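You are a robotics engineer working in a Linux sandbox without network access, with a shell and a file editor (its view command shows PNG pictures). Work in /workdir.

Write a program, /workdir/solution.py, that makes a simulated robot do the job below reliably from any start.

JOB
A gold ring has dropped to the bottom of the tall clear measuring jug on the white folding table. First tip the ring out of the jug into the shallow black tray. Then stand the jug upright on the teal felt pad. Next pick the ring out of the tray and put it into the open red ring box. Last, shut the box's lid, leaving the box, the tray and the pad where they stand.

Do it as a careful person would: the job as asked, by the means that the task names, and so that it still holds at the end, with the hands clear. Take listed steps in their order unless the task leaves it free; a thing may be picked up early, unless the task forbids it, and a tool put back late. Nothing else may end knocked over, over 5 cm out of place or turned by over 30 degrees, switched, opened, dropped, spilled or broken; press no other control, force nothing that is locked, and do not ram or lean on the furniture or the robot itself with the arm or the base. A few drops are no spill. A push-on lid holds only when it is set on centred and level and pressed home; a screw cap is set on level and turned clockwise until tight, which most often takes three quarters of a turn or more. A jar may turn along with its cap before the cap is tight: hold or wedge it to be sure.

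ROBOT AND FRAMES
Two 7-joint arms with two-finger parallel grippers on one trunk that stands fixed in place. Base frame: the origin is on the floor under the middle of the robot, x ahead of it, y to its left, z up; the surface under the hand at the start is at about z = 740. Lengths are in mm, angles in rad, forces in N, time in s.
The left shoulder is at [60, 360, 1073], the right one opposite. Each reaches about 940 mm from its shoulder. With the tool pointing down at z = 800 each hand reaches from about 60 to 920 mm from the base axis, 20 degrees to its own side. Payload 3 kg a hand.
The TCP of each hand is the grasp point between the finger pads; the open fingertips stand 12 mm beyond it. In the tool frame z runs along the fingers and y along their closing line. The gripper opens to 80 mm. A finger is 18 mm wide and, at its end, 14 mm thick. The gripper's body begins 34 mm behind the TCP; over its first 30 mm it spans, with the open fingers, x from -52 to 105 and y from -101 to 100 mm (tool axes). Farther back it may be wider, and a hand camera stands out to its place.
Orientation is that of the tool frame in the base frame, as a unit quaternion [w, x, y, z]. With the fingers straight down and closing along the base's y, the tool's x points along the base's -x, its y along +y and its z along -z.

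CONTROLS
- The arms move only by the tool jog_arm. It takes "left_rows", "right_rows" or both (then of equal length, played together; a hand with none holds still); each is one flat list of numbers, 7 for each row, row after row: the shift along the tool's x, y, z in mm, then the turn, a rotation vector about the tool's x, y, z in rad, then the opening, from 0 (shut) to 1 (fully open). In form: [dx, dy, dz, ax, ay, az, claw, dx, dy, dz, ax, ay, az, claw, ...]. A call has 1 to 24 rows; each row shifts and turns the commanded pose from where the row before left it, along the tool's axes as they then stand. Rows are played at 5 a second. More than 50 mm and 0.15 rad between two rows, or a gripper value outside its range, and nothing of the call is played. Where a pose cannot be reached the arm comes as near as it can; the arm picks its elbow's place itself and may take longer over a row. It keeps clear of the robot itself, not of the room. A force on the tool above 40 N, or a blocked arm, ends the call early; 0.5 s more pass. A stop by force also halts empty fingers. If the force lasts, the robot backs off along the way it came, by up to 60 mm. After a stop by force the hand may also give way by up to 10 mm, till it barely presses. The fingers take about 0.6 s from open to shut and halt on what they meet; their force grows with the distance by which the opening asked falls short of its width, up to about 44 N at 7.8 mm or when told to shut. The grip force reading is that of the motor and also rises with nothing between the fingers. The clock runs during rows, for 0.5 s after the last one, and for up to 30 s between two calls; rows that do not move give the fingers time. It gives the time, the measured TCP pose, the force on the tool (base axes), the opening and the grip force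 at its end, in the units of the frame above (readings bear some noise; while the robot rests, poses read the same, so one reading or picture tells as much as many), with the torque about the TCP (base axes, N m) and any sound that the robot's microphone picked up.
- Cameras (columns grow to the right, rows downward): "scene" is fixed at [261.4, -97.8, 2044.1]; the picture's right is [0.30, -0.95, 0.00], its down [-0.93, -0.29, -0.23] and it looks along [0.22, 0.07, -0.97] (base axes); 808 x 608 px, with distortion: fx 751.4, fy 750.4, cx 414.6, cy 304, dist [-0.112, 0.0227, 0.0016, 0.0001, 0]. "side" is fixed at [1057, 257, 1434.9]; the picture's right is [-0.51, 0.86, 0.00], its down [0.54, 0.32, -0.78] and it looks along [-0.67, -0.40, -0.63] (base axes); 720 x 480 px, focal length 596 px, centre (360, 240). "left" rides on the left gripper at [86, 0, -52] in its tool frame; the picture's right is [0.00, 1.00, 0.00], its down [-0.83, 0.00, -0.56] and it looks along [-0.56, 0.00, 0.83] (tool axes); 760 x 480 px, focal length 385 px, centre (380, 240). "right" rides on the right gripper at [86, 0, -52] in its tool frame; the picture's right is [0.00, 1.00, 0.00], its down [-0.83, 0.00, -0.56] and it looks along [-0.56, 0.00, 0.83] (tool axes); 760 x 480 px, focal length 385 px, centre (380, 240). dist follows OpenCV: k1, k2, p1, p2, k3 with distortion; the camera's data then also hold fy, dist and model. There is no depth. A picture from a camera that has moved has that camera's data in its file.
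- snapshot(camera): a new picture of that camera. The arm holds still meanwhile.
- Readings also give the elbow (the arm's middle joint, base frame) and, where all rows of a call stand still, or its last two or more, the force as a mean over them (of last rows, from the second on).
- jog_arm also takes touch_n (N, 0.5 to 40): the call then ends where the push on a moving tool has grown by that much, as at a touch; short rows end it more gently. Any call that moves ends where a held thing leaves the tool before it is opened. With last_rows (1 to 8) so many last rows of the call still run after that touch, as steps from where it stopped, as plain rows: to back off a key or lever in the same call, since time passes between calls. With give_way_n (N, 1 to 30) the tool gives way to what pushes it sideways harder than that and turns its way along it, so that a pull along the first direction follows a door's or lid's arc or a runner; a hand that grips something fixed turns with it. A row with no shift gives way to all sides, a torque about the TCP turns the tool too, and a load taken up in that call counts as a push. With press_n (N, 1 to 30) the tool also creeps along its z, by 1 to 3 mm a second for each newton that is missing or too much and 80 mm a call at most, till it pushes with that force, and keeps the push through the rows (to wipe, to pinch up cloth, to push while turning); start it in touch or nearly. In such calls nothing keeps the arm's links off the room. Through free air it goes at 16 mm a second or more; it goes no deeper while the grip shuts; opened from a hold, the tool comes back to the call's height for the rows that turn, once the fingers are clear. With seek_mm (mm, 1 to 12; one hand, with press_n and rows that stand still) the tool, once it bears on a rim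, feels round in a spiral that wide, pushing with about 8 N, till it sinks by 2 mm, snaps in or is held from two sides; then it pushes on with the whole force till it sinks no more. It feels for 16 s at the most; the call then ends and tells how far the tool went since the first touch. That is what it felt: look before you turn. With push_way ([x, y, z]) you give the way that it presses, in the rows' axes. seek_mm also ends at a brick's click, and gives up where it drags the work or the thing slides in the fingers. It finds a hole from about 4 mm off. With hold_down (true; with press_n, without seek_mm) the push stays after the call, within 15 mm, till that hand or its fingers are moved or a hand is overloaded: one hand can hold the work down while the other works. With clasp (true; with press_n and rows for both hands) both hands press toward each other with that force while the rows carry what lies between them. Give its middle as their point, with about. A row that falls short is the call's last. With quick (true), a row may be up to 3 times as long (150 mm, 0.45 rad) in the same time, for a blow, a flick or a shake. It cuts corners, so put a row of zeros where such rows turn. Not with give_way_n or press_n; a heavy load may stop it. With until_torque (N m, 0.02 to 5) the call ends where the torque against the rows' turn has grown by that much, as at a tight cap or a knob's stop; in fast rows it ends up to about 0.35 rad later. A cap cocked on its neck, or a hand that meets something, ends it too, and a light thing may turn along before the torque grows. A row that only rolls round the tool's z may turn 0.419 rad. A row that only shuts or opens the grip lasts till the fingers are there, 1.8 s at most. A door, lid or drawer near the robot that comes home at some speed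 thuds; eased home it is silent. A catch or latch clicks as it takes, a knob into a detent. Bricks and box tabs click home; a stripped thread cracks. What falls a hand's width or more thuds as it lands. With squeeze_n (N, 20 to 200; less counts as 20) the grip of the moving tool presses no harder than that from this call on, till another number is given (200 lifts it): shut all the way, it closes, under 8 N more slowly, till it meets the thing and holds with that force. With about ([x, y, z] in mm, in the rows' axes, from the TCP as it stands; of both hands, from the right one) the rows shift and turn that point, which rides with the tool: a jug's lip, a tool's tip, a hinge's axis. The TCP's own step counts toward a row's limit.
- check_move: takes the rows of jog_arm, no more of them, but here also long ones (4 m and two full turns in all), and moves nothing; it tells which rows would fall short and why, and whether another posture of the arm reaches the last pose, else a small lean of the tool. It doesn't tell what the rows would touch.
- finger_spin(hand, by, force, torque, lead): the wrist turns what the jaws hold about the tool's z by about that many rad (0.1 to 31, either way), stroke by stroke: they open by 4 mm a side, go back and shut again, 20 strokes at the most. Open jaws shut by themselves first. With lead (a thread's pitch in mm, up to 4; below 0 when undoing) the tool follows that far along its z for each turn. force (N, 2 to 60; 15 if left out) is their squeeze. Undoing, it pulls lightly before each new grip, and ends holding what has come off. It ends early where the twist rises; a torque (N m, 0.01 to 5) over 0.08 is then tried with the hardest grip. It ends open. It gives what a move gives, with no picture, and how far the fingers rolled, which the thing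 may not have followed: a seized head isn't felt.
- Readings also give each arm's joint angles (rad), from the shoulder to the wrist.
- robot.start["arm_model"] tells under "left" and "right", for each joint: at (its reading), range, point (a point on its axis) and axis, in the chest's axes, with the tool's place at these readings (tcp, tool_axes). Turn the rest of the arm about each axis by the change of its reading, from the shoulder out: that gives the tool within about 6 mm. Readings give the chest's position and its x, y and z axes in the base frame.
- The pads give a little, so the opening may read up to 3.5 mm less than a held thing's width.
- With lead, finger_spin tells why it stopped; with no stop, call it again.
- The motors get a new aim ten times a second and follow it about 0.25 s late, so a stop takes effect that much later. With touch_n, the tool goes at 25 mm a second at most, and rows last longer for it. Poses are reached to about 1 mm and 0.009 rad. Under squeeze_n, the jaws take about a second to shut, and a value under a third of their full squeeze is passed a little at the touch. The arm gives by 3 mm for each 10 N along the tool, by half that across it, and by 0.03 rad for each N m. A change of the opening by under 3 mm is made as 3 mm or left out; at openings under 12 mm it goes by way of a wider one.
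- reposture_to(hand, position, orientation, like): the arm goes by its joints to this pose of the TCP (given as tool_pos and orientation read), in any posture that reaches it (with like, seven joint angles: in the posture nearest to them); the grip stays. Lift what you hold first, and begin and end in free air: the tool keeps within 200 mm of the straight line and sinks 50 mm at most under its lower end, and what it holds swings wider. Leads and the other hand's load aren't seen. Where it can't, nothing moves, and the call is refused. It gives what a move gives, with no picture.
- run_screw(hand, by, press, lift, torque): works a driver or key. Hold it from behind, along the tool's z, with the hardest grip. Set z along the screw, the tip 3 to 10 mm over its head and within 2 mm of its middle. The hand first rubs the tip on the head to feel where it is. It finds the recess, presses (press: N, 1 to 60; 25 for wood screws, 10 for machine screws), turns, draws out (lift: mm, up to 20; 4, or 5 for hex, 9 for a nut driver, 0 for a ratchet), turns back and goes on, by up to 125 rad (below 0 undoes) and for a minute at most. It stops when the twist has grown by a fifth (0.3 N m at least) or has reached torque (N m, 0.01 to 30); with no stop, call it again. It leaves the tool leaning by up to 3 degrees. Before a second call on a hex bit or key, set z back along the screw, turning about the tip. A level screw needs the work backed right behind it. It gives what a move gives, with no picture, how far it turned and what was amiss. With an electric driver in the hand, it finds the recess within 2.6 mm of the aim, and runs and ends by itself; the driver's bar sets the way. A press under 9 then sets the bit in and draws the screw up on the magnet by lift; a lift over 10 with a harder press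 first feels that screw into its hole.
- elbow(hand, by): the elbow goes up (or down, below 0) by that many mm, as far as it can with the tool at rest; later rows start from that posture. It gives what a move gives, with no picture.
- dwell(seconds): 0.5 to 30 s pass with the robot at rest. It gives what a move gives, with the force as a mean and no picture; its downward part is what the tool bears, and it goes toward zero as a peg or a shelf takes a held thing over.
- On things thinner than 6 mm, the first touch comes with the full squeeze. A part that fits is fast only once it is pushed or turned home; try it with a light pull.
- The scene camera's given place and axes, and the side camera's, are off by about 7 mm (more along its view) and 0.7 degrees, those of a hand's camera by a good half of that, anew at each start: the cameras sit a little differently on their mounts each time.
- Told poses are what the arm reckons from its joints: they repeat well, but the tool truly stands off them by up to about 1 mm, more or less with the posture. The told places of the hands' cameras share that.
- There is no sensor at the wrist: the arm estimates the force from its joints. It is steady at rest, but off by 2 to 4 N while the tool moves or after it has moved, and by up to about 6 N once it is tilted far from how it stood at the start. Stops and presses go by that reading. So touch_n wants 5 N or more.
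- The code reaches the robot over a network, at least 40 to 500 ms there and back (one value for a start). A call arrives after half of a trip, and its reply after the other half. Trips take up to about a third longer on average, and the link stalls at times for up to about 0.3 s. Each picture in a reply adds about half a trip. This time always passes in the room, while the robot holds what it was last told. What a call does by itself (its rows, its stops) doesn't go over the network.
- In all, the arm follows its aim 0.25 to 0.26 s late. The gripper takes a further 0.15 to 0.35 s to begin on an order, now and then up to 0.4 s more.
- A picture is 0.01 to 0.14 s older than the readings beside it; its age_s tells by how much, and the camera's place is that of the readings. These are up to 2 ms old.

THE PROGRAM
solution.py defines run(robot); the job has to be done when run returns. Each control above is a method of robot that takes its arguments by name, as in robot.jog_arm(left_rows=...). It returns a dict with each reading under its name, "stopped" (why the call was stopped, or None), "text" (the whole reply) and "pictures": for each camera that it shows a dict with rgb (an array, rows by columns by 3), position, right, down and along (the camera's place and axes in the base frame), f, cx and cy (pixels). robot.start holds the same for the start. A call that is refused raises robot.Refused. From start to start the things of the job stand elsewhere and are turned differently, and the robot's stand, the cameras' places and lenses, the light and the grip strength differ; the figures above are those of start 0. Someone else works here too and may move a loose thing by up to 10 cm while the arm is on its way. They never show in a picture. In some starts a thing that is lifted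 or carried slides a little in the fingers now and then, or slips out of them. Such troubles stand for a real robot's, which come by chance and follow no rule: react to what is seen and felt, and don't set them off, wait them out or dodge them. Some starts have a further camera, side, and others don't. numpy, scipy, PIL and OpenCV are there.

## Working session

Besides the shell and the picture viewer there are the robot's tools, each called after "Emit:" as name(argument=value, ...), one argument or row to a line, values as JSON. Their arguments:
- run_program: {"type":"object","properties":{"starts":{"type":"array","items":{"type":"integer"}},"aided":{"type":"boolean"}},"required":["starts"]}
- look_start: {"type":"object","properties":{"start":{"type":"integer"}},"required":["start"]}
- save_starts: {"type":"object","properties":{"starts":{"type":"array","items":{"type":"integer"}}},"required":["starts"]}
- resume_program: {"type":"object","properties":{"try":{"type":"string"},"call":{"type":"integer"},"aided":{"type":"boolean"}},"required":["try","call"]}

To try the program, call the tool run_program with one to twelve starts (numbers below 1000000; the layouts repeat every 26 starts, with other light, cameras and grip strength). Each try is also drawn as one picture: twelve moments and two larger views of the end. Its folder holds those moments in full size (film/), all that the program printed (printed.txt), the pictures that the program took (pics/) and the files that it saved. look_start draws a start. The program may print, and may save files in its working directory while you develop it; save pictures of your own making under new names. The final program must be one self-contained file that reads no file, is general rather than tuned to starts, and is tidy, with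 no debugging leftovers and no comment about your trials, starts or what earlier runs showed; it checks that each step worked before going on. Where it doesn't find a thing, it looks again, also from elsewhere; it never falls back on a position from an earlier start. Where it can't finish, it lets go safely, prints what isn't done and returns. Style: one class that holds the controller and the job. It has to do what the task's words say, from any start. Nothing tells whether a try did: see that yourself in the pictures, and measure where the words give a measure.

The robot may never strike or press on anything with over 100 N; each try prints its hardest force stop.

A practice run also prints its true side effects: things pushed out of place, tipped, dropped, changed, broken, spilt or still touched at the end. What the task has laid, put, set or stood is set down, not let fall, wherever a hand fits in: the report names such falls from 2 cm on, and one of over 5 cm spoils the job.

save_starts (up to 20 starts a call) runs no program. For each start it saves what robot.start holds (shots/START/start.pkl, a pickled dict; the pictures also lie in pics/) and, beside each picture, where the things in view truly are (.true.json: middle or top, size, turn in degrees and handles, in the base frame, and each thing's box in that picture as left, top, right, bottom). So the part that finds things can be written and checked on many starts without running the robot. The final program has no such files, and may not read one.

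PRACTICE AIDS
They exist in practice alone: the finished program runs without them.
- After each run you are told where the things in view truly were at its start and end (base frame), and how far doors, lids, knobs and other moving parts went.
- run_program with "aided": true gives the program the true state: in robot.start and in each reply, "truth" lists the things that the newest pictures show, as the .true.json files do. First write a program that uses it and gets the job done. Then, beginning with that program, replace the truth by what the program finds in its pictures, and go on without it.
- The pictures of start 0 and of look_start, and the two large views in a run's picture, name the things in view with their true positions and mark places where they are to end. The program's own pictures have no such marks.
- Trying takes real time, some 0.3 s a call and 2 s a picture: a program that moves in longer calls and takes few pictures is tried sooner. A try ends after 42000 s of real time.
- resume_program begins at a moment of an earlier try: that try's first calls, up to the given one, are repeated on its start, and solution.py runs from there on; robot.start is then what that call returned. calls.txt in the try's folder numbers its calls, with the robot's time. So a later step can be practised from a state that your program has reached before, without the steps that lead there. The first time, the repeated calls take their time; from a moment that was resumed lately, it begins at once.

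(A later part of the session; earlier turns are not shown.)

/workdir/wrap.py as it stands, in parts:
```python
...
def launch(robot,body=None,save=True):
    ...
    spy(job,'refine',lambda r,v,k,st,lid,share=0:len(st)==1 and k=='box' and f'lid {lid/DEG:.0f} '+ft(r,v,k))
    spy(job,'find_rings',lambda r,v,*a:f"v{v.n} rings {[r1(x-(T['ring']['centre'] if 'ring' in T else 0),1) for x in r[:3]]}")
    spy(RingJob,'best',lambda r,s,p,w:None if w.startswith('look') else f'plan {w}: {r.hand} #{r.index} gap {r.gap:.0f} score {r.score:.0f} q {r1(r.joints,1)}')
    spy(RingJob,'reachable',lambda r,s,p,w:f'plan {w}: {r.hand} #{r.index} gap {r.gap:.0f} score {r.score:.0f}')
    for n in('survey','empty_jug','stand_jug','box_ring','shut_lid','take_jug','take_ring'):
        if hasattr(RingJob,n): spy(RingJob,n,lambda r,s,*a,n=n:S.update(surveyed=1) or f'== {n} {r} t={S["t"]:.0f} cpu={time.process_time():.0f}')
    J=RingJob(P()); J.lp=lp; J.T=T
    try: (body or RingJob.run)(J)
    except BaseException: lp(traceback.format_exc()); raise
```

Emit:
run_program(
  starts=[1,8],
  aided=true,
)

```text
start 1: the program crashed; ended at 83 s after 47 calls; force stops 0; side effects: jug tipped; jug is still touched; picture: runs/012_start1/film.png
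truly, at the start (base frame, mm): measuring jug middle [680.0, 115.0, 800.0], turned -90.0 degrees; parts tray middle [583.0, -333.0, 752.0], turned -43.0 degrees; felt sleeve middle [545.0, 100.0, 743.0], turned -90.0 degrees; ring middle [677.0, 130.0, 748.0], turned -90.0 degrees; ring box middle [762.0, -54.0, 754.0], turned 156.0 degrees; ring box lid middle [744.0, -96.0, 798.0], turned to 100.0 degrees (shut 0.0, open 100.0)
truly, at the end (base frame, mm): measuring jug middle [617.0, -214.0, 875.0], turned 75.0 degrees; parts tray middle [583.0, -333.0, 752.0], turned -43.0 degrees; felt sleeve middle [545.0, 100.0, 743.0], turned -90.0 degrees; ring middle [636.0, -216.0, 805.0], turned 82.0 degrees; ring box middle [762.0, -54.0, 754.0], turned 156.0 degrees; ring box lid middle [744.0, -96.0, 798.0], turned to 100.0 degrees (shut 0.0, open 100.0); round bag middle [930.0, -286.0, 829.0], turned -80.0 degrees; polishing cloth middle [805.0, -413.0, 741.0], its own corners [[733.0, -214.0, 741.0], [750.0, -610.0, 742.0], [868.0, -611.0, 741.0], [851.0, -214.0, 741.0]], 100% lying open; suede bag middle [956.0, -141.0, 879.0], turned -150.0 degrees; foundation bottle cap middle [950.0, 5.0, 828.0], turned -90.0 degrees; foundation bottle middle [950.0, 5.0, 787.0], turned -90.0 degrees
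truly, parts that move: ring box lid turns from 0 (shut) to 100 (open) degrees: 100 at the start, 100 to 100 on the way, 100 at the end; powder compact lid turns from 0 (shut) to 115 (open) degrees: -0 at the start, -0 to -0 on the way, -0 at the end
t_link.py", line 75, in <module>
  File "solution.py", line 3, in run
    def run(robot): wrap.launch(robot)
                    ~~~~~~~~~~~^^^^^^^
  File "/workdir/wrap.py", line 60, in launch
    try: (body or RingJob.run)(J)
         ~~~~~~~~~~~~~~~~~~~~~^^^
  File "/workdir/job.py", line 1161, in run
    if not any(step() for _ in range(3)):
           ~~~^^^^^^^^^^^^^^^^^^^^^^^^^^
  File "/workdir/job.py", line 1161, in <genexpr>
    if not any(step() for _ in range(3)):
               ~~~~^^
  File "/workdir/wrap.py", line 44, in g
    r=o(*a,**k); s=fmt(r,*a,**k)
  File "/workdir/job.py", line 1009, in empty_jug
    if not (self.move(hand, path[:2], step=22, turn=0.08) and self.holding_jug() and self.stayed("tray", 10)):
                                                                                     ~~~~~~~~~~~^^^^^^^^^^^^
  File "/workdir/job.py", line 914, in stayed
    self.find(kind)
    ~~~~~~~~~^^^^^^
  File "/workdir/job.py", line 900, in find
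    view = self.look(np.r_[spots.pop(0), TABLE + height], distance + 70 * bool(views), views[-2:], hands)
  File "/workdir/job.py", line 883, in look
    self.travel(plan.hand, plan.path[0], plan.joints)
    ~~~~~~~~~~~^^^^^^^^^^^^^^^^^^^^^^^^^^^^^^^^^^^^^^
  File "/workdir/job.py", line 838, in travel
    self.reposture(hand, tops[1], high[1], 2)
    ~~~~~~~~~~~~~~^^^^^^^^^^^^^^^^^^^^^^^^^^^
  File "/workdir/job.py", line 852, in reposture
    self.reposture(hand, goal, joints, splits - 1)
    ~~~~~~~~~~~~~~^^^^^^^^^^^^^^^^^^^^^^^^^^^^^^^^
  File "/workdir/job.py", line 852, in reposture
    self.reposture(hand, goal, joints, splits - 1)
    ~~~~~~~~~~~~~~^^^^^^^^^^^^^^^^^^^^^^^^^^^^^^^^
  File "/workdir/job.py", line 845, in reposture
    self.call("reposture_to", hand=hand, position=goal[:3, 3].tolist(), orientation=[w, x, y, z],
    ~~~~~~~~~^^^^^^^^^^^^^^^^^^^^^^^^^^^^^^^^^^^^^^^^^^^^^^^^^^^^^^^^^^^^^^^^^^^^^^^^^^^^^^^^^^^^
              like=joints.tolist())
              ^^^^^^^^^^^^^^^^^^^^^
  File "/workdir/job.py", line 710, in call
    reply = getattr(self.robot, control)(**arguments)
  File "/workdir/wrap.py", line 24, in g
    try: r=getattr(robot,name)(**kw)
           ~~~~~~~~~~~~~~~~~~~^^^^^^
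           ~~~~~~~~~~~~^^
Refused: it found no way there; nothing moved

start 8: the program crashed; ended at 60 s after 38 calls; force stops 0; side effects: none; picture: runs/012_start8/film.png
truly, at the start (base frame, mm): measuring jug middle [630.0, 115.0, 800.0], turned -90.0 degrees; parts tray middle [546.0, -197.0, 752.0], turned 168.0 degrees; felt sleeve middle [495.0, 100.0, 743.0], turned -90.0 degrees; ring middle [627.0, 130.0, 748.0], turned -90.0 degrees; ring box middle [823.0, 42.0, 754.0], turned -118.0 degrees; ring box lid middle [863.0, 21.0, 798.0], turned to 100.0 degrees (shut 0.0, open 100.0); open wax tin middle [820.0, 165.0, 747.0], turned -90.0 degrees; suede bag middle [906.0, -141.0, 879.0], turned -150.0 degrees; round bag middle [880.0, -286.0, 829.0], turned -80.0 degrees; polishing cloth middle [755.0, -413.0, 741.0], its own corners [[683.0, -213.0, 741.0], [700.0, -610.0, 742.0], [818.0, -611.0, 741.0], [801.0, -214.0, 741.0]], 100% lying open
truly, at the end (base frame, mm): measuring jug middle [630.0, 115.0, 800.0], turned -90.0 degrees; parts tray middle [546.0, -197.0, 752.0], turned 168.0 degrees; felt sleeve middle [495.0, 100.0, 743.0], turned -90.0 degrees; ring middle [627.0, 130.0, 748.0], turned -90.0 degrees; ring box middle [823.0, 42.0, 754.0], turned -118.0 degrees; ring box lid middle [863.0, 21.0, 798.0], turned to 100.0 degrees (shut 0.0, open 100.0); foundation bottle cap middle [900.0, 5.0, 828.0], turned -90.0 degrees; foundation bottle middle [900.0, 5.0, 787.0], turned -90.0 degrees; open wax tin middle [820.0, 165.0, 747.0], turned -90.0 degrees; suede bag middle [906.0, -141.0, 879.0], turned -150.0 degrees; wax sponge middle [920.0, 175.0, 753.0]; round bag middle [880.0, -286.0, 829.0], turned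 -80.0 degrees; perfume bottle cap middle [1020.0, -12.0, 827.0], turned -80.0 degrees; perfume bottle middle [1020.0, -12.0, 785.0], turned -80.0 degrees; powder compact lid middle [1039.0, 80.0, 755.0], turned to -0.0 degrees (shut 0.0, open 115.0); powder compact middle [1040.0, 80.0, 745.0], turned -70.0 degrees
truly, parts that move: ring box lid turns from 0 (shut) to 100 (open) degrees: 100 at the start, 100 to 100 on the way, 100 at the end; powder compact lid turns from 0 (shut) to 115 (open) degrees: -0 at the start, -0 to -0 on the way, -0 at the end
ution.py", line 3, in run
    def run(robot): wrap.launch(robot)
                    ~~~~~~~~~~~^^^^^^^
  File "/workdir/wrap.py", line 60, in launch
    try: (body or RingJob.run)(J)
         ~~~~~~~~~~~~~~~~~~~~~^^^
  File "/workdir/job.py", line 1161, in run
    if not any(step() for _ in range(3)):
           ~~~^^^^^^^^^^^^^^^^^^^^^^^^^^
  File "/workdir/job.py", line 1161, in <genexpr>
    if not any(step() for _ in range(3)):
               ~~~~^^
  File "/workdir/wrap.py", line 44, in g
    r=o(*a,**k); s=fmt(r,*a,**k)
  File "/workdir/job.py", line 1006, in empty_jug
    if not self.holding_jug() and not self.take_jug(self.pours):
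                                      ~~~~~~~~~~~~~^^^^^^^^^^^^
  File "/workdir/wrap.py", line 44, in g
    r=o(*a,**k); s=fmt(r,*a,**k)
  File "/workdir/job.py", line 988, in take_jug
    if not self.stayed("jug", 12):
           ~~~~~~~~~~~^^^^^^^^^^^
  File "/workdir/job.py", line 914, in stayed
    self.find(kind)
    ~~~~~~~~~^^^^^^
  File "/workdir/job.py", line 900, in find
    view = self.look(np.r_[spots.pop(0), TABLE + height], distance + 70 * bool(views), views[-2:], hands)
  File "/workdir/job.py", line 883, in look
    self.travel(plan.hand, plan.path[0], plan.joints)
    ~~~~~~~~~~~^^^^^^^^^^^^^^^^^^^^^^^^^^^^^^^^^^^^^^
  File "/workdir/job.py", line 838, in travel
    self.reposture(hand, tops[1], high[1], 2)
    ~~~~~~~~~~~~~~^^^^^^^^^^^^^^^^^^^^^^^^^^^
  File "/workdir/job.py", line 852, in reposture
    self.reposture(hand, goal, joints, splits - 1)
    ~~~~~~~~~~~~~~^^^^^^^^^^^^^^^^^^^^^^^^^^^^^^^^
  File "/workdir/job.py", line 852, in reposture
    self.reposture(hand, goal, joints, splits - 1)
    ~~~~~~~~~~~~~~^^^^^^^^^^^^^^^^^^^^^^^^^^^^^^^^
  File "/workdir/job.py", line 845, in reposture
    self.call("reposture_to", hand=hand, position=goal[:3, 3].tolist(), orientation=[w, x, y, z],
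    ~~~~~~~~~^^^^^^^^^^^^^^^^^^^^^^^^^^^^^^^^^^^^^^^^^^^^^^^^^^^^^^^^^^^^^^^^^^^^^^^^^^^^^^^^^^^^
              like=joints.tolist())
              ^^^^^^^^^^^^^^^^^^^^^
  File "/workdir/job.py", line 710, in call
    reply = getattr(self.robot, control)(**arguments)
  File "/workdir/wrap.py", line 24, in g
    try: r=getattr(robot,name)(**kw)
           ~~~~~~~~~~~~~~~~~~~^^^^^^
           ~~~~~~~~~~~~^^
Refused: it found no way there; nothing moved
```

```bash
cd /workdir; wc -l src/*.py; sed -i 's/    except BaseException: lp(traceback.format_exc()); raise/    except Exception as e: lp(traceback.format_exc()[-900:]); print("EXC",repr(e)[:100])/; s/lp(S\[.n.\],name,.REFUSED.,str(e)\[:200\])/lp(S["n"],name,"REFUSED",str(e)[:200],[r1(v,2) for v in kw.values() if isinstance(v,list)])/' wrap.py; sed -n '14,30p' runs/012_start1/log.txt | cut -c1-200; echo; sed -n '14,24p' runs/012_start8/log.txt | cut -c1-200
```

```text
  166 src/a_head.py
  194 src/b_vision.py
   78 src/c_vision2.py
  155 src/d_arm.py
   81 src/e_paths.py
  495 src/f_job.py
 1169 total
   == survey True t=39 cpu=12
   plan take the jug: right #34 gap 37 score 51 q [0.1, 0.7, 0.3, 1.8, 0.9, 0.7, 1.2]
32 52s jog r [645.7, -199.3, 1247.9] w 66.0 Fz -1.8
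33 54s rep r [676.7, -13.3, 894.4] w 66.0 Fz 2.0
34 58s rep l [604.8, 86.6, 1078.3] w 80.1 Fz 1.0
   v11 jug 0.59 err [0.8, 0.8, 1.0]
37 62s rep l [379.5, 561.0, 1149.8] w 80.1 Fz 1.5
38 67s jog r [682.1, 37.7, 846.0] w 66.0 Fz 1.0
39 68s jog r [682.3, 37.5, 846.1] w 21.8 Fz 1.5
   == take_jug True t=68 cpu=13
   plan tip the jug over the tray: right #34 gap 37 score 51
41 74s jog r [648.1, -93.0, 930.9] w 21.8 Fz -2.4 jug[597, -73, 859, -4, 33] ring[586, -79, 789, 20, 33]
42 78s jog r [623.4, -191.0, 962.8] w 21.8 Fz -2.1 jug[618, -214, 875, 75, 45] ring[638, -215, 805, 84, 45]
43 reposture_to REFUSED it found no way there; nothing moved
44 81s rep l [441.7, 198.0, 1327.9] w 80.1 Fz -0.2
45 reposture_to REFUSED it found no way there; nothing moved
46 83s rep l [377.0, -14.2, 1288.4] w 80.1 Fz 1.4 ring[636, -216, 805, 82, 45]

   == survey True t=38 cpu=12
   plan take the jug: right #21 gap 36 score 59 q [0.1, 0.6, 0.4, 1.9, 1.0, 0.6, -2.0]
32 51s jog r [645.8, -199.9, 1247.4] w 65.9 Fz 0.3
33 55s rep r [634.8, -12.7, 894.4] w 65.9 Fz 0.3
34 reposture_to REFUSED it found no way there; nothing moved
35 57s rep l [553.3, 373.9, 1142.2] w 80.0 Fz -3.4
36 reposture_to REFUSED it found no way there; nothing moved
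37 59s rep l [596.3, 221.3, 1110.5] w 80.0 Fz -2.0
38 reposture_to REFUSED it found no way there; nothing moved
Traceback (most recent call last):
  File "/workdir/job.py", line 845, in reposture
```

```bash
cd /workdir && cat mk.sh && wc -l src/* && cat src/a_head.py src/b_vision.py
```

```text
cd /workdir; cat src/*.py > job.py
  166 src/a_head.py
  194 src/b_vision.py
   78 src/c_vision2.py
  155 src/d_arm.py
   81 src/e_paths.py
  495 src/f_job.py
 1169 total
"""Tip a ring from a jug into a tray, stand the jug on its pad, box the ring and shut the box.

Lengths are in mm and angles in rad. A pose is a 4 x 4 matrix in the base frame, a place is
(x, y, yaw) on the table, and a pixel is the complex number column + row * 1j.
"""
import itertools
import math
from types import SimpleNamespace

import cv2
import numpy as np
from scipy.ndimage import maximum_filter
from scipy.optimize import least_squares
from scipy.spatial import cKDTree
from scipy.spatial.transform import Rotation

X, Y, Z = np.eye(3)
DEG = math.pi / 180
HANDS = ("right", "left")
OTHER = {"left": "right", "right": "left"}
TABLE = 740.0
AREA = (150.0, 1050.0, -650.0, 450.0)

# The things, each in its own frame with z = 0 on the table. The jug's spout, the box's hinge
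# and the long sides of tray and pad lie along x.
JUG_RIM, JUG_FOOT, JUG_HEIGHT, HANDLE_WIDTH = 60.0, 47.0, 120.0, 22.0
JUG_LIP = np.array([71.0, 0.0, JUG_HEIGHT])
JUG_HOLD = np.array([-93.0, 0.0, 105.0])
PAD_HALF, PAD_TOP = (75.0, 55.0), 6.5
TRAY_HALF, TRAY_RIM, TRAY_FLOOR = (99.0, 59.0), 24.0, 4.0
BOX_HALF, BOX_RIM, BOX_FLOOR = 30.0, 28.0, 12.0
HINGE = np.array([31.0, 0.0, BOX_RIM])
LID_OPEN, LID_LENGTH, LID_THICK = 100 * DEG, 61.0, 18.0
CLASP_TIP, CLASP_SPAN, CLASP_HALF = 66.7, (2.0, 6.7), 8.0
RING_OUTER, RING_INNER, RING_HEIGHT = 11.6, 7.8, 8.0

# The hand, in the tool frame.
TIP, FINGER_HALF, FINGER_THICK, FULL_OPENING = 12.0, 9.0, 14.0, 80.0
CAMERA = np.array([[0.0, -0.827, -0.5622, 86.0],
                   [1.0, 0.0, 0.0, 0.0],
                   [0.0, -0.5622, 0.827, -52.0],
                   [0.0, 0.0, 0.0, 1.0]])
HAND_BLOCKS = np.array([[(-32, -102, -105), (32, 102, -34)],
                        [(-52, -18, -80), (-27, 18, -44)],
                        [(70, -24, -79), (106, 24, -48)],
                        [(25, -24, -105), (85, 24, -72)],
                        [(-50, -50, -160), (50, 50, -105)],
                        [(0, -70, -150), (95, 70, -115)]], float)


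# ---------------------------------------------------------------------------------- geometry

def frame(position=(0, 0, 0), turn=(0, 0, 0)):
    pose = np.eye(4)
    pose[:3, :3] = cv2.Rodrigues(np.asarray(turn, float))[0]
    pose[:3, 3] = position
    return pose


def spin(turn):
    return frame(turn=turn)


def on_table(place, height=0.0):
    return frame((place[0], place[1], TABLE + height), place[2] * Z)


def pointing_down(yaw, lean=(0, 0, 0)):
    """The tool with its camera on the side opposite to yaw, then turned by the vector lean."""
    return spin(lean) @ spin(yaw * Z) @ spin(math.pi * Y)


def apply(pose, points):
    return np.asarray(points, float) @ pose[:3, :3].T + pose[:3, 3]


def unapply(pose, points):
    return (np.asarray(points, float) - pose[:3, 3]) @ pose[:3, :3]


def heading(angle):
    return np.stack([np.cos(angle), np.sin(angle), np.zeros_like(angle)], -1)


def grid(*axes):
    return np.array(list(itertools.product(*axes)), float)


def between(start, end, share):
    """Poses part of the way from start to end; both are stacks of poses."""
    turns = Rotation.from_matrix(end[:, :3, :3] @ start[:, :3, :3].transpose(0, 2, 1))
    poses = start + share * (end - start)
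    poses[:, :3, :3] = Rotation.from_rotvec(share * turns.as_rotvec()).as_matrix() @ start[:, :3, :3]
    return poses


def apart(start, end):
    """The distance and the angle between poses, or between stacks of them."""
    trace = (start[..., :3, :3] * end[..., :3, :3]).sum((-1, -2))
    return (np.linalg.norm(end[..., :3, 3] - start[..., :3, 3], axis=-1),
            np.arccos(np.clip((trace - 1) / 2, -1, 1)))


def rounded(half, radius, height):
    """The corner points of a level rectangle with round corners, anticlockwise."""
    angles = np.repeat(np.arange(4), 4) * math.pi / 2 + np.tile(np.arange(4), 4) * math.pi / 6
    corners = np.repeat([(1, 1), (-1, 1), (-1, -1), (1, -1)], 4, 0) * np.subtract(half, radius)
    return np.c_[corners, np.full(16, height)] + radius * heading(angles)


def slab(half, radius, bottom, top, bevel_below, bevel_above):
    """The corner points of a block with round corners and rounded edges below and above."""
    layers = []
    for angle in (0, math.pi / 4, math.pi / 2):
        for height, bevel, inward in ((bottom, bevel_below, 1), (top, bevel_above, -1)):
            inset = bevel * (1 - math.cos(angle))
            layers.append(rounded(np.subtract(half, inset), radius - inset,
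                                  height + inward * bevel * (1 - math.sin(angle))))
    return np.vstack(layers)


def strokes(corners, spacing, closed=True):
    """Evenly spread points along a line through the corners, and the line's direction at each."""
    corners = np.vstack([corners, corners[:1]]) if closed else np.asarray(corners, float)
    legs = np.diff(corners, axis=0)
    lengths = np.linalg.norm(legs, axis=1) + 1e-9
    ends = np.cumsum(lengths)
    along = np.arange(spacing / 2, ends[-1], spacing)
    leg = np.searchsorted(ends, along)
    directions = legs[leg] / lengths[leg, None]
    return corners[leg + 1] - directions * (ends[leg] - along)[:, None], directions


def circle(radius, height, start=0.0, end=2 * math.pi):
    return radius * heading(np.linspace(start, end, 48)) + height * Z


def lid_frame(angle):
    """In this frame the lid reaches from its hinge along -x and is thick along z."""
    return frame(HINGE, angle * Y)


def solids(kind, lid=LID_OPEN):
    """The convex parts that make up the look of pad, tray or box."""
    if kind == "pad":
        return [slab(PAD_HALF, 7.7, 0, 6.8, 3, 3)]
    if kind == "tray":
        return [slab(TRAY_HALF, 10.5, 0, 23.5, 6.5, 0)]
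    shell = slab((29.4, 29.8), 7.5, 1.7, 16.5, 5.2, 5.9) - 32.1 * X
    return [slab((29.9, 29.9), 7.9, 0, 27.5, 5.3, 1), apply(lid_frame(lid), shell)]


def jug_lines():
    """The rim with its spout, and both sides of the handle."""
    lines = [np.vstack([JUG_LIP, circle(JUG_RIM, JUG_HEIGHT, 28 * DEG, 332 * DEG), JUG_LIP])]
    for side in (-HANDLE_WIDTH / 2, HANDLE_WIDTH / 2):
        lines.append([(-62, side, 108), (-82, side, 108), (-92, side, 103), (-96, side, 92)])
    return lines


def finger_blocks(opening):
    """The tip and the wider root of each finger, as lowest and highest corners."""
    inner = opening / 2
    blocks = np.array([[(-FINGER_HALF, inner, -6), (FINGER_HALF, inner + FINGER_THICK, TIP)],
                       [(-11, inner, -34), (11, inner + 25, -8)]])
    return np.vstack([blocks, np.sort(blocks * (1, -1, 1), axis=1)])


# ------------------------------------------------------------------------------------ vision

def project(view, points):
    local = unapply(view.pose, points)
    depth = np.maximum(local[..., 2], 1e-3)
    return (local[..., 0] + 1j * local[..., 1]) / depth * view.focus + view.centre


def sample(image, pixels):
    """The image's values at a 2-d array of pixels, and zero outside of it."""
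    where = np.clip(np.dstack([pixels.real, pixels.imag]), -9, 9999).astype(np.float32)
    if np.iscomplexobj(image):
        return cv2.remap(image[..., None].view(np.float32), where, None, cv2.INTER_LINEAR) @ (1, 1j)
    return cv2.remap(image, where, None, cv2.INTER_LINEAR)


def polygon(pixels):
    return np.c_[pixels.real, pixels.imag].astype(np.float32)


def make_view(picture, tool, opening, mount):
    """A hand camera's picture with its white balanced, its pose, and the part free of fingers."""
    rgb = picture["rgb"].astype(np.float32)
    view = SimpleNamespace(pose=tool @ mount, focus=picture["f"],
                           centre=complex(picture["cx"] - 0.5, picture["cy"] - 0.5))
    covered = np.zeros(rgb.shape[:2], np.uint8)
    for block in finger_blocks(opening):
        corners = project(view, apply(tool, grid(*(block + [[-1.5], [1.5]]).T)))
        cv2.fillConvexPoly(covered, cv2.convexHull(polygon(corners)).astype(np.int32), 1)
    view.free = 1 - covered.astype(np.float32)
    colours = rgb[::4, ::4][covered[::4, ::4] == 0]
    light = colours.min(1)
    white = np.median(colours[light >= 0.8 * np.percentile(light, 95)], axis=0)
    view.rgb = rgb / np.maximum(white, 1)
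    return view


def calibrate(picture, opening):
    """The camera's pose on the hand, from where it shows the dark tips of the open fingers."""
    view = make_view(picture, np.eye(4), opening, CAMERA)
    grey = cv2.GaussianBlur(picture["rgb"].astype(np.float32).mean(2), (0, 0), 0.7)
    seams = []
    for side in (-1, 1):
        seams.append((side, grid([8.8], [side * (opening / 2 + 9.4)], np.linspace(-3, 8, 12))))
        seams.append((side, grid(np.linspace(-7, 7, 12), [side * (opening / 2 + 8.55)], [-4.93])))
    points = np.vstack([seam for _, seam in seams])

    def pixels(error):
        view.pose = frame(error[:3]) @ frame(CAMERA[:3, 3], error[3:]) @ frame(-CAMERA[:3, 3]) @ CAMERA
        return project(view, points)

    normals = []
    for (side, _), line in zip(seams, pixels(np.zeros(6)).reshape(4, -1)):
        normal = 1j * (line[-1] - line[0]) / abs(line[-1] - line[0])
        normals += [normal * np.sign(normal.real) * side] * len(line)
    normals = np.array(normals)
    spread = np.repeat([3.0, 0.004], 3)
    shifts = grid(*[np.arange(-9, 9.1, 1.0)] * 3)
    lines = np.array([pixels(np.r_[shift, 0, 0, 0]) for shift in shifts])
    dark = np.log(grey + 20)
    step = np.minimum(sample(dark, lines + 3 * normals) - sample(dark, lines - 3 * normals), 0.5)
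    error = np.r_[shifts[np.argmax(step.mean(1) - 3e-4 * (shifts ** 2).sum(1))], 0, 0, 0]
    for reach in (6, 4):
        offsets = np.arange(-reach, reach + 0.1, 0.25)
        profile = sample(grey, pixels(error)[:, None] + normals[:, None] * offsets)
        rise = profile[:, 4:] - profile[:, :-4]
        rise = np.maximum(rise - 0.6 * rise.max(1, keepdims=True), 0) + 1e-9
        edges = pixels(error) + normals * (rise @ offsets[2:-2]) / rise.sum(1)
        error = least_squares(lambda e: np.r_[((pixels(e) - edges) / normals).real / 2, e / spread],
                              error, x_scale=spread, loss="soft_l1").x
    pixels(error)
    return view.pose


def plan_points(area, step, height):
    """A level grid of points with x down its rows and y along its columns."""
    xs, ys = np.meshgrid(np.arange(area[0], area[1], step), np.arange(area[2], area[3], step),
                         indexing="ij")
    return np.dstack([xs, ys, np.full_like(xs, height)])


def peaks(score, window, count):
    tops = np.argwhere(score == maximum_filter(score, window))
    return [tuple(top) for top in tops[np.argsort(-score[tuple(tops.T)])[:count]]]


def tint(view, kind):
    """A one-channel picture in which the thing stands out."""
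    red, green, blue = np.moveaxis(view.rgb, 2, 0)
    if kind == "pad":
        return np.minimum(green, blue) - red
    if kind == "box":
        return red - green - 2 * np.abs(green - blue)
    if kind == "ring":
        return np.minimum(red - blue, 2 * (green - blue))
    return -0.4 * np.log(view.rgb.mean(2) + 0.1)


def edge_field(image, free, blur, kind):
    """Edge directions as complex numbers of size up to 1. Clear glass has no darker side, so for
    the jug their angles are doubled, and much fainter edges count."""
    smooth = cv2.GaussianBlur(image, (0, 0), blur)
    slope = (cv2.Sobel(smooth, -1, 1, 0) + 1j * cv2.Sobel(smooth, -1, 0, 1)) * (blur / 8)
    size = np.abs(slope) + 1e-9
    if kind == "jug":
        return (free * slope ** 2 / (size * (size + 0.003))).astype(np.complex64)
    return (free * slope / (size + 0.02)).astype(np.complex64)


def outline(view, kind, place, lid):
    """Points and directions, in the thing's frame, of the edges that the view should show."""
    if kind == "jug":
        lines = [strokes(line, spacing, False) for line, spacing in zip(jug_lines(), (4, 1.5, 1.5))]
        return [np.vstack(part) for part in zip(*lines)]
    pose = on_table(place)
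    parts = solids(kind, lid)
    shown = [polygon(project(view, apply(pose, part))) for part in parts]
    hulls = [cv2.convexHull(corners, returnPoints=False)[:, 0] for corners in shown]
    lines = []
    for index, part in enumerate(parts):
        points, directions = strokes(part[hulls[index]], 4)
        bare = np.ones(len(points), bool)
        if len(parts) == 2:
            cover = shown[1 - index][hulls[1 - index]]
            bare = np.array([cv2.pointPolygonTest(cover, pixel, True) < -2
                             for pixel in polygon(project(view, apply(pose, points))).tolist()])
        lines.append((points[bare], directions[bare]))
    return [np.vstack(part) for part in zip(*lines)]


def agreement(view, field, kind, places, lid, share):
    """How well the picture's edges bear out the thing at each of some neighbouring places.
    It costs nothing that part of the outline is out of sight, as long as this share is seen."""
    points, directions = outline(view, kind, places.mean(0), lid)
    poses = np.array([on_table(place) for place in places])

    def pixels(local):
        return project(view, local @ poses[:, :3, :3].transpose(0, 2, 1) + poses[:, None, :3, 3])

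    here = pixels(points)
    inward = 1j * (pixels(points + directions) - here)
    inward /= np.abs(inward) + 1e-9
    fit = (sample(field, here) * inward.conj() ** (2 if kind == "jug" else 1)).real
    return fit.mean(1) / max(sample(view.free, here).mean(), share)


def guesses(view, kind):
    """Rough places at which the picture, seen as a plan, has an outline like the thing's top."""
    top, step, yaws, count = {
        "jug": (circle(JUG_RIM, JUG_HEIGHT), 2.0, [0.0], 3),
        "pad": (rounded(PAD_HALF, 8, 5), 4.0, np.arange(0, 180, 7.5) * DEG, 2),
        "tray": (rounded(TRAY_HALF, 10, 18), 4.0, np.arange(0, 180, 5) * DEG, 5),
        "box": (rounded((BOX_HALF, BOX_HALF), 8, 22), 4.0, np.arange(0, 90, 15) * DEG, 3)}[kind]
    plan = plan_points(AREA, step, TABLE + top[0, 2])
    pixels = project(view, plan)
    free = cv2.erode(sample(view.free, pixels), np.ones((7, 7)))
    field = edge_field(sample(cv2.GaussianBlur(tint(view, kind), (0, 0), 0.8), pixels), free, 1.0, kind)
    points, directions = strokes(top, step)
    reach = int(np.linalg.norm(points[:, :2], axis=1).max() / step) + 2
    scores = []
    for yaw in yaws:
        cells = np.round(apply(spin(yaw * Z), points)[:, :2] / step).astype(int) + reach
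        inward = apply(spin((yaw + math.pi / 2) * Z), directions) @ (1j, 1, 0)
        kernel = np.zeros((2 * reach + 1,) * 2, np.complex64)
        kernel[tuple(cells.T)] = inward ** (2 if kind == "jug" else 1)
        scores.append(sum(cv2.filter2D(part(field).copy(), -1, part(kernel).copy(),
                                       borderType=cv2.BORDER_CONSTANT) for part in (np.real, np.imag)))
    scores = np.array(scores)
    return [np.r_[plan[cell][:2], yaws[scores.argmax(0)[cell]]]
            for cell in peaks(scores.max(0), int(40 / step), count)]


def refine(view, kind, starts, lid, share=0.9):
    """The score (0 to 1) and the place of the best match near any of some starting places."""
    image = tint(view, kind)
    pixel = np.linalg.norm(on_table(starts[0])[:3, 3] - view.pose[:3, 3]) / view.focus
    size = {"box": 45.0, "jug": 70.0}.get(kind, 100.0)
    for step in (3.0, 1.2, 0.4):
        blur = max(step / pixel, 1.0)
        field = edge_field(image, view.free, min(blur, 1.5) if kind == "jug" else blur, kind)
        moves = grid(*[np.arange(-2, 3) * step] * 3) / (1, 1, size)
        scores = np.array([agreement(view, field, kind, start + moves, lid, share) for start in starts])
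        start, move = np.unravel_index(scores.argmax(), scores.shape)
        starts = [starts[start] + moves[move]]
    return scores.max(), starts[0]


def find_thing(view, kind, lid=LID_OPEN):
    """The score and the place of the best match for jug, pad, tray or box anywhere in the view."""
    turns = np.arange(0, 360, 15 if kind in ("jug", "box") else 360) * DEG
    return max((refine(view, kind, guess + np.outer(turns, Z), lid) for guess in guesses(view, kind)),
               key=lambda match: match[0])
```

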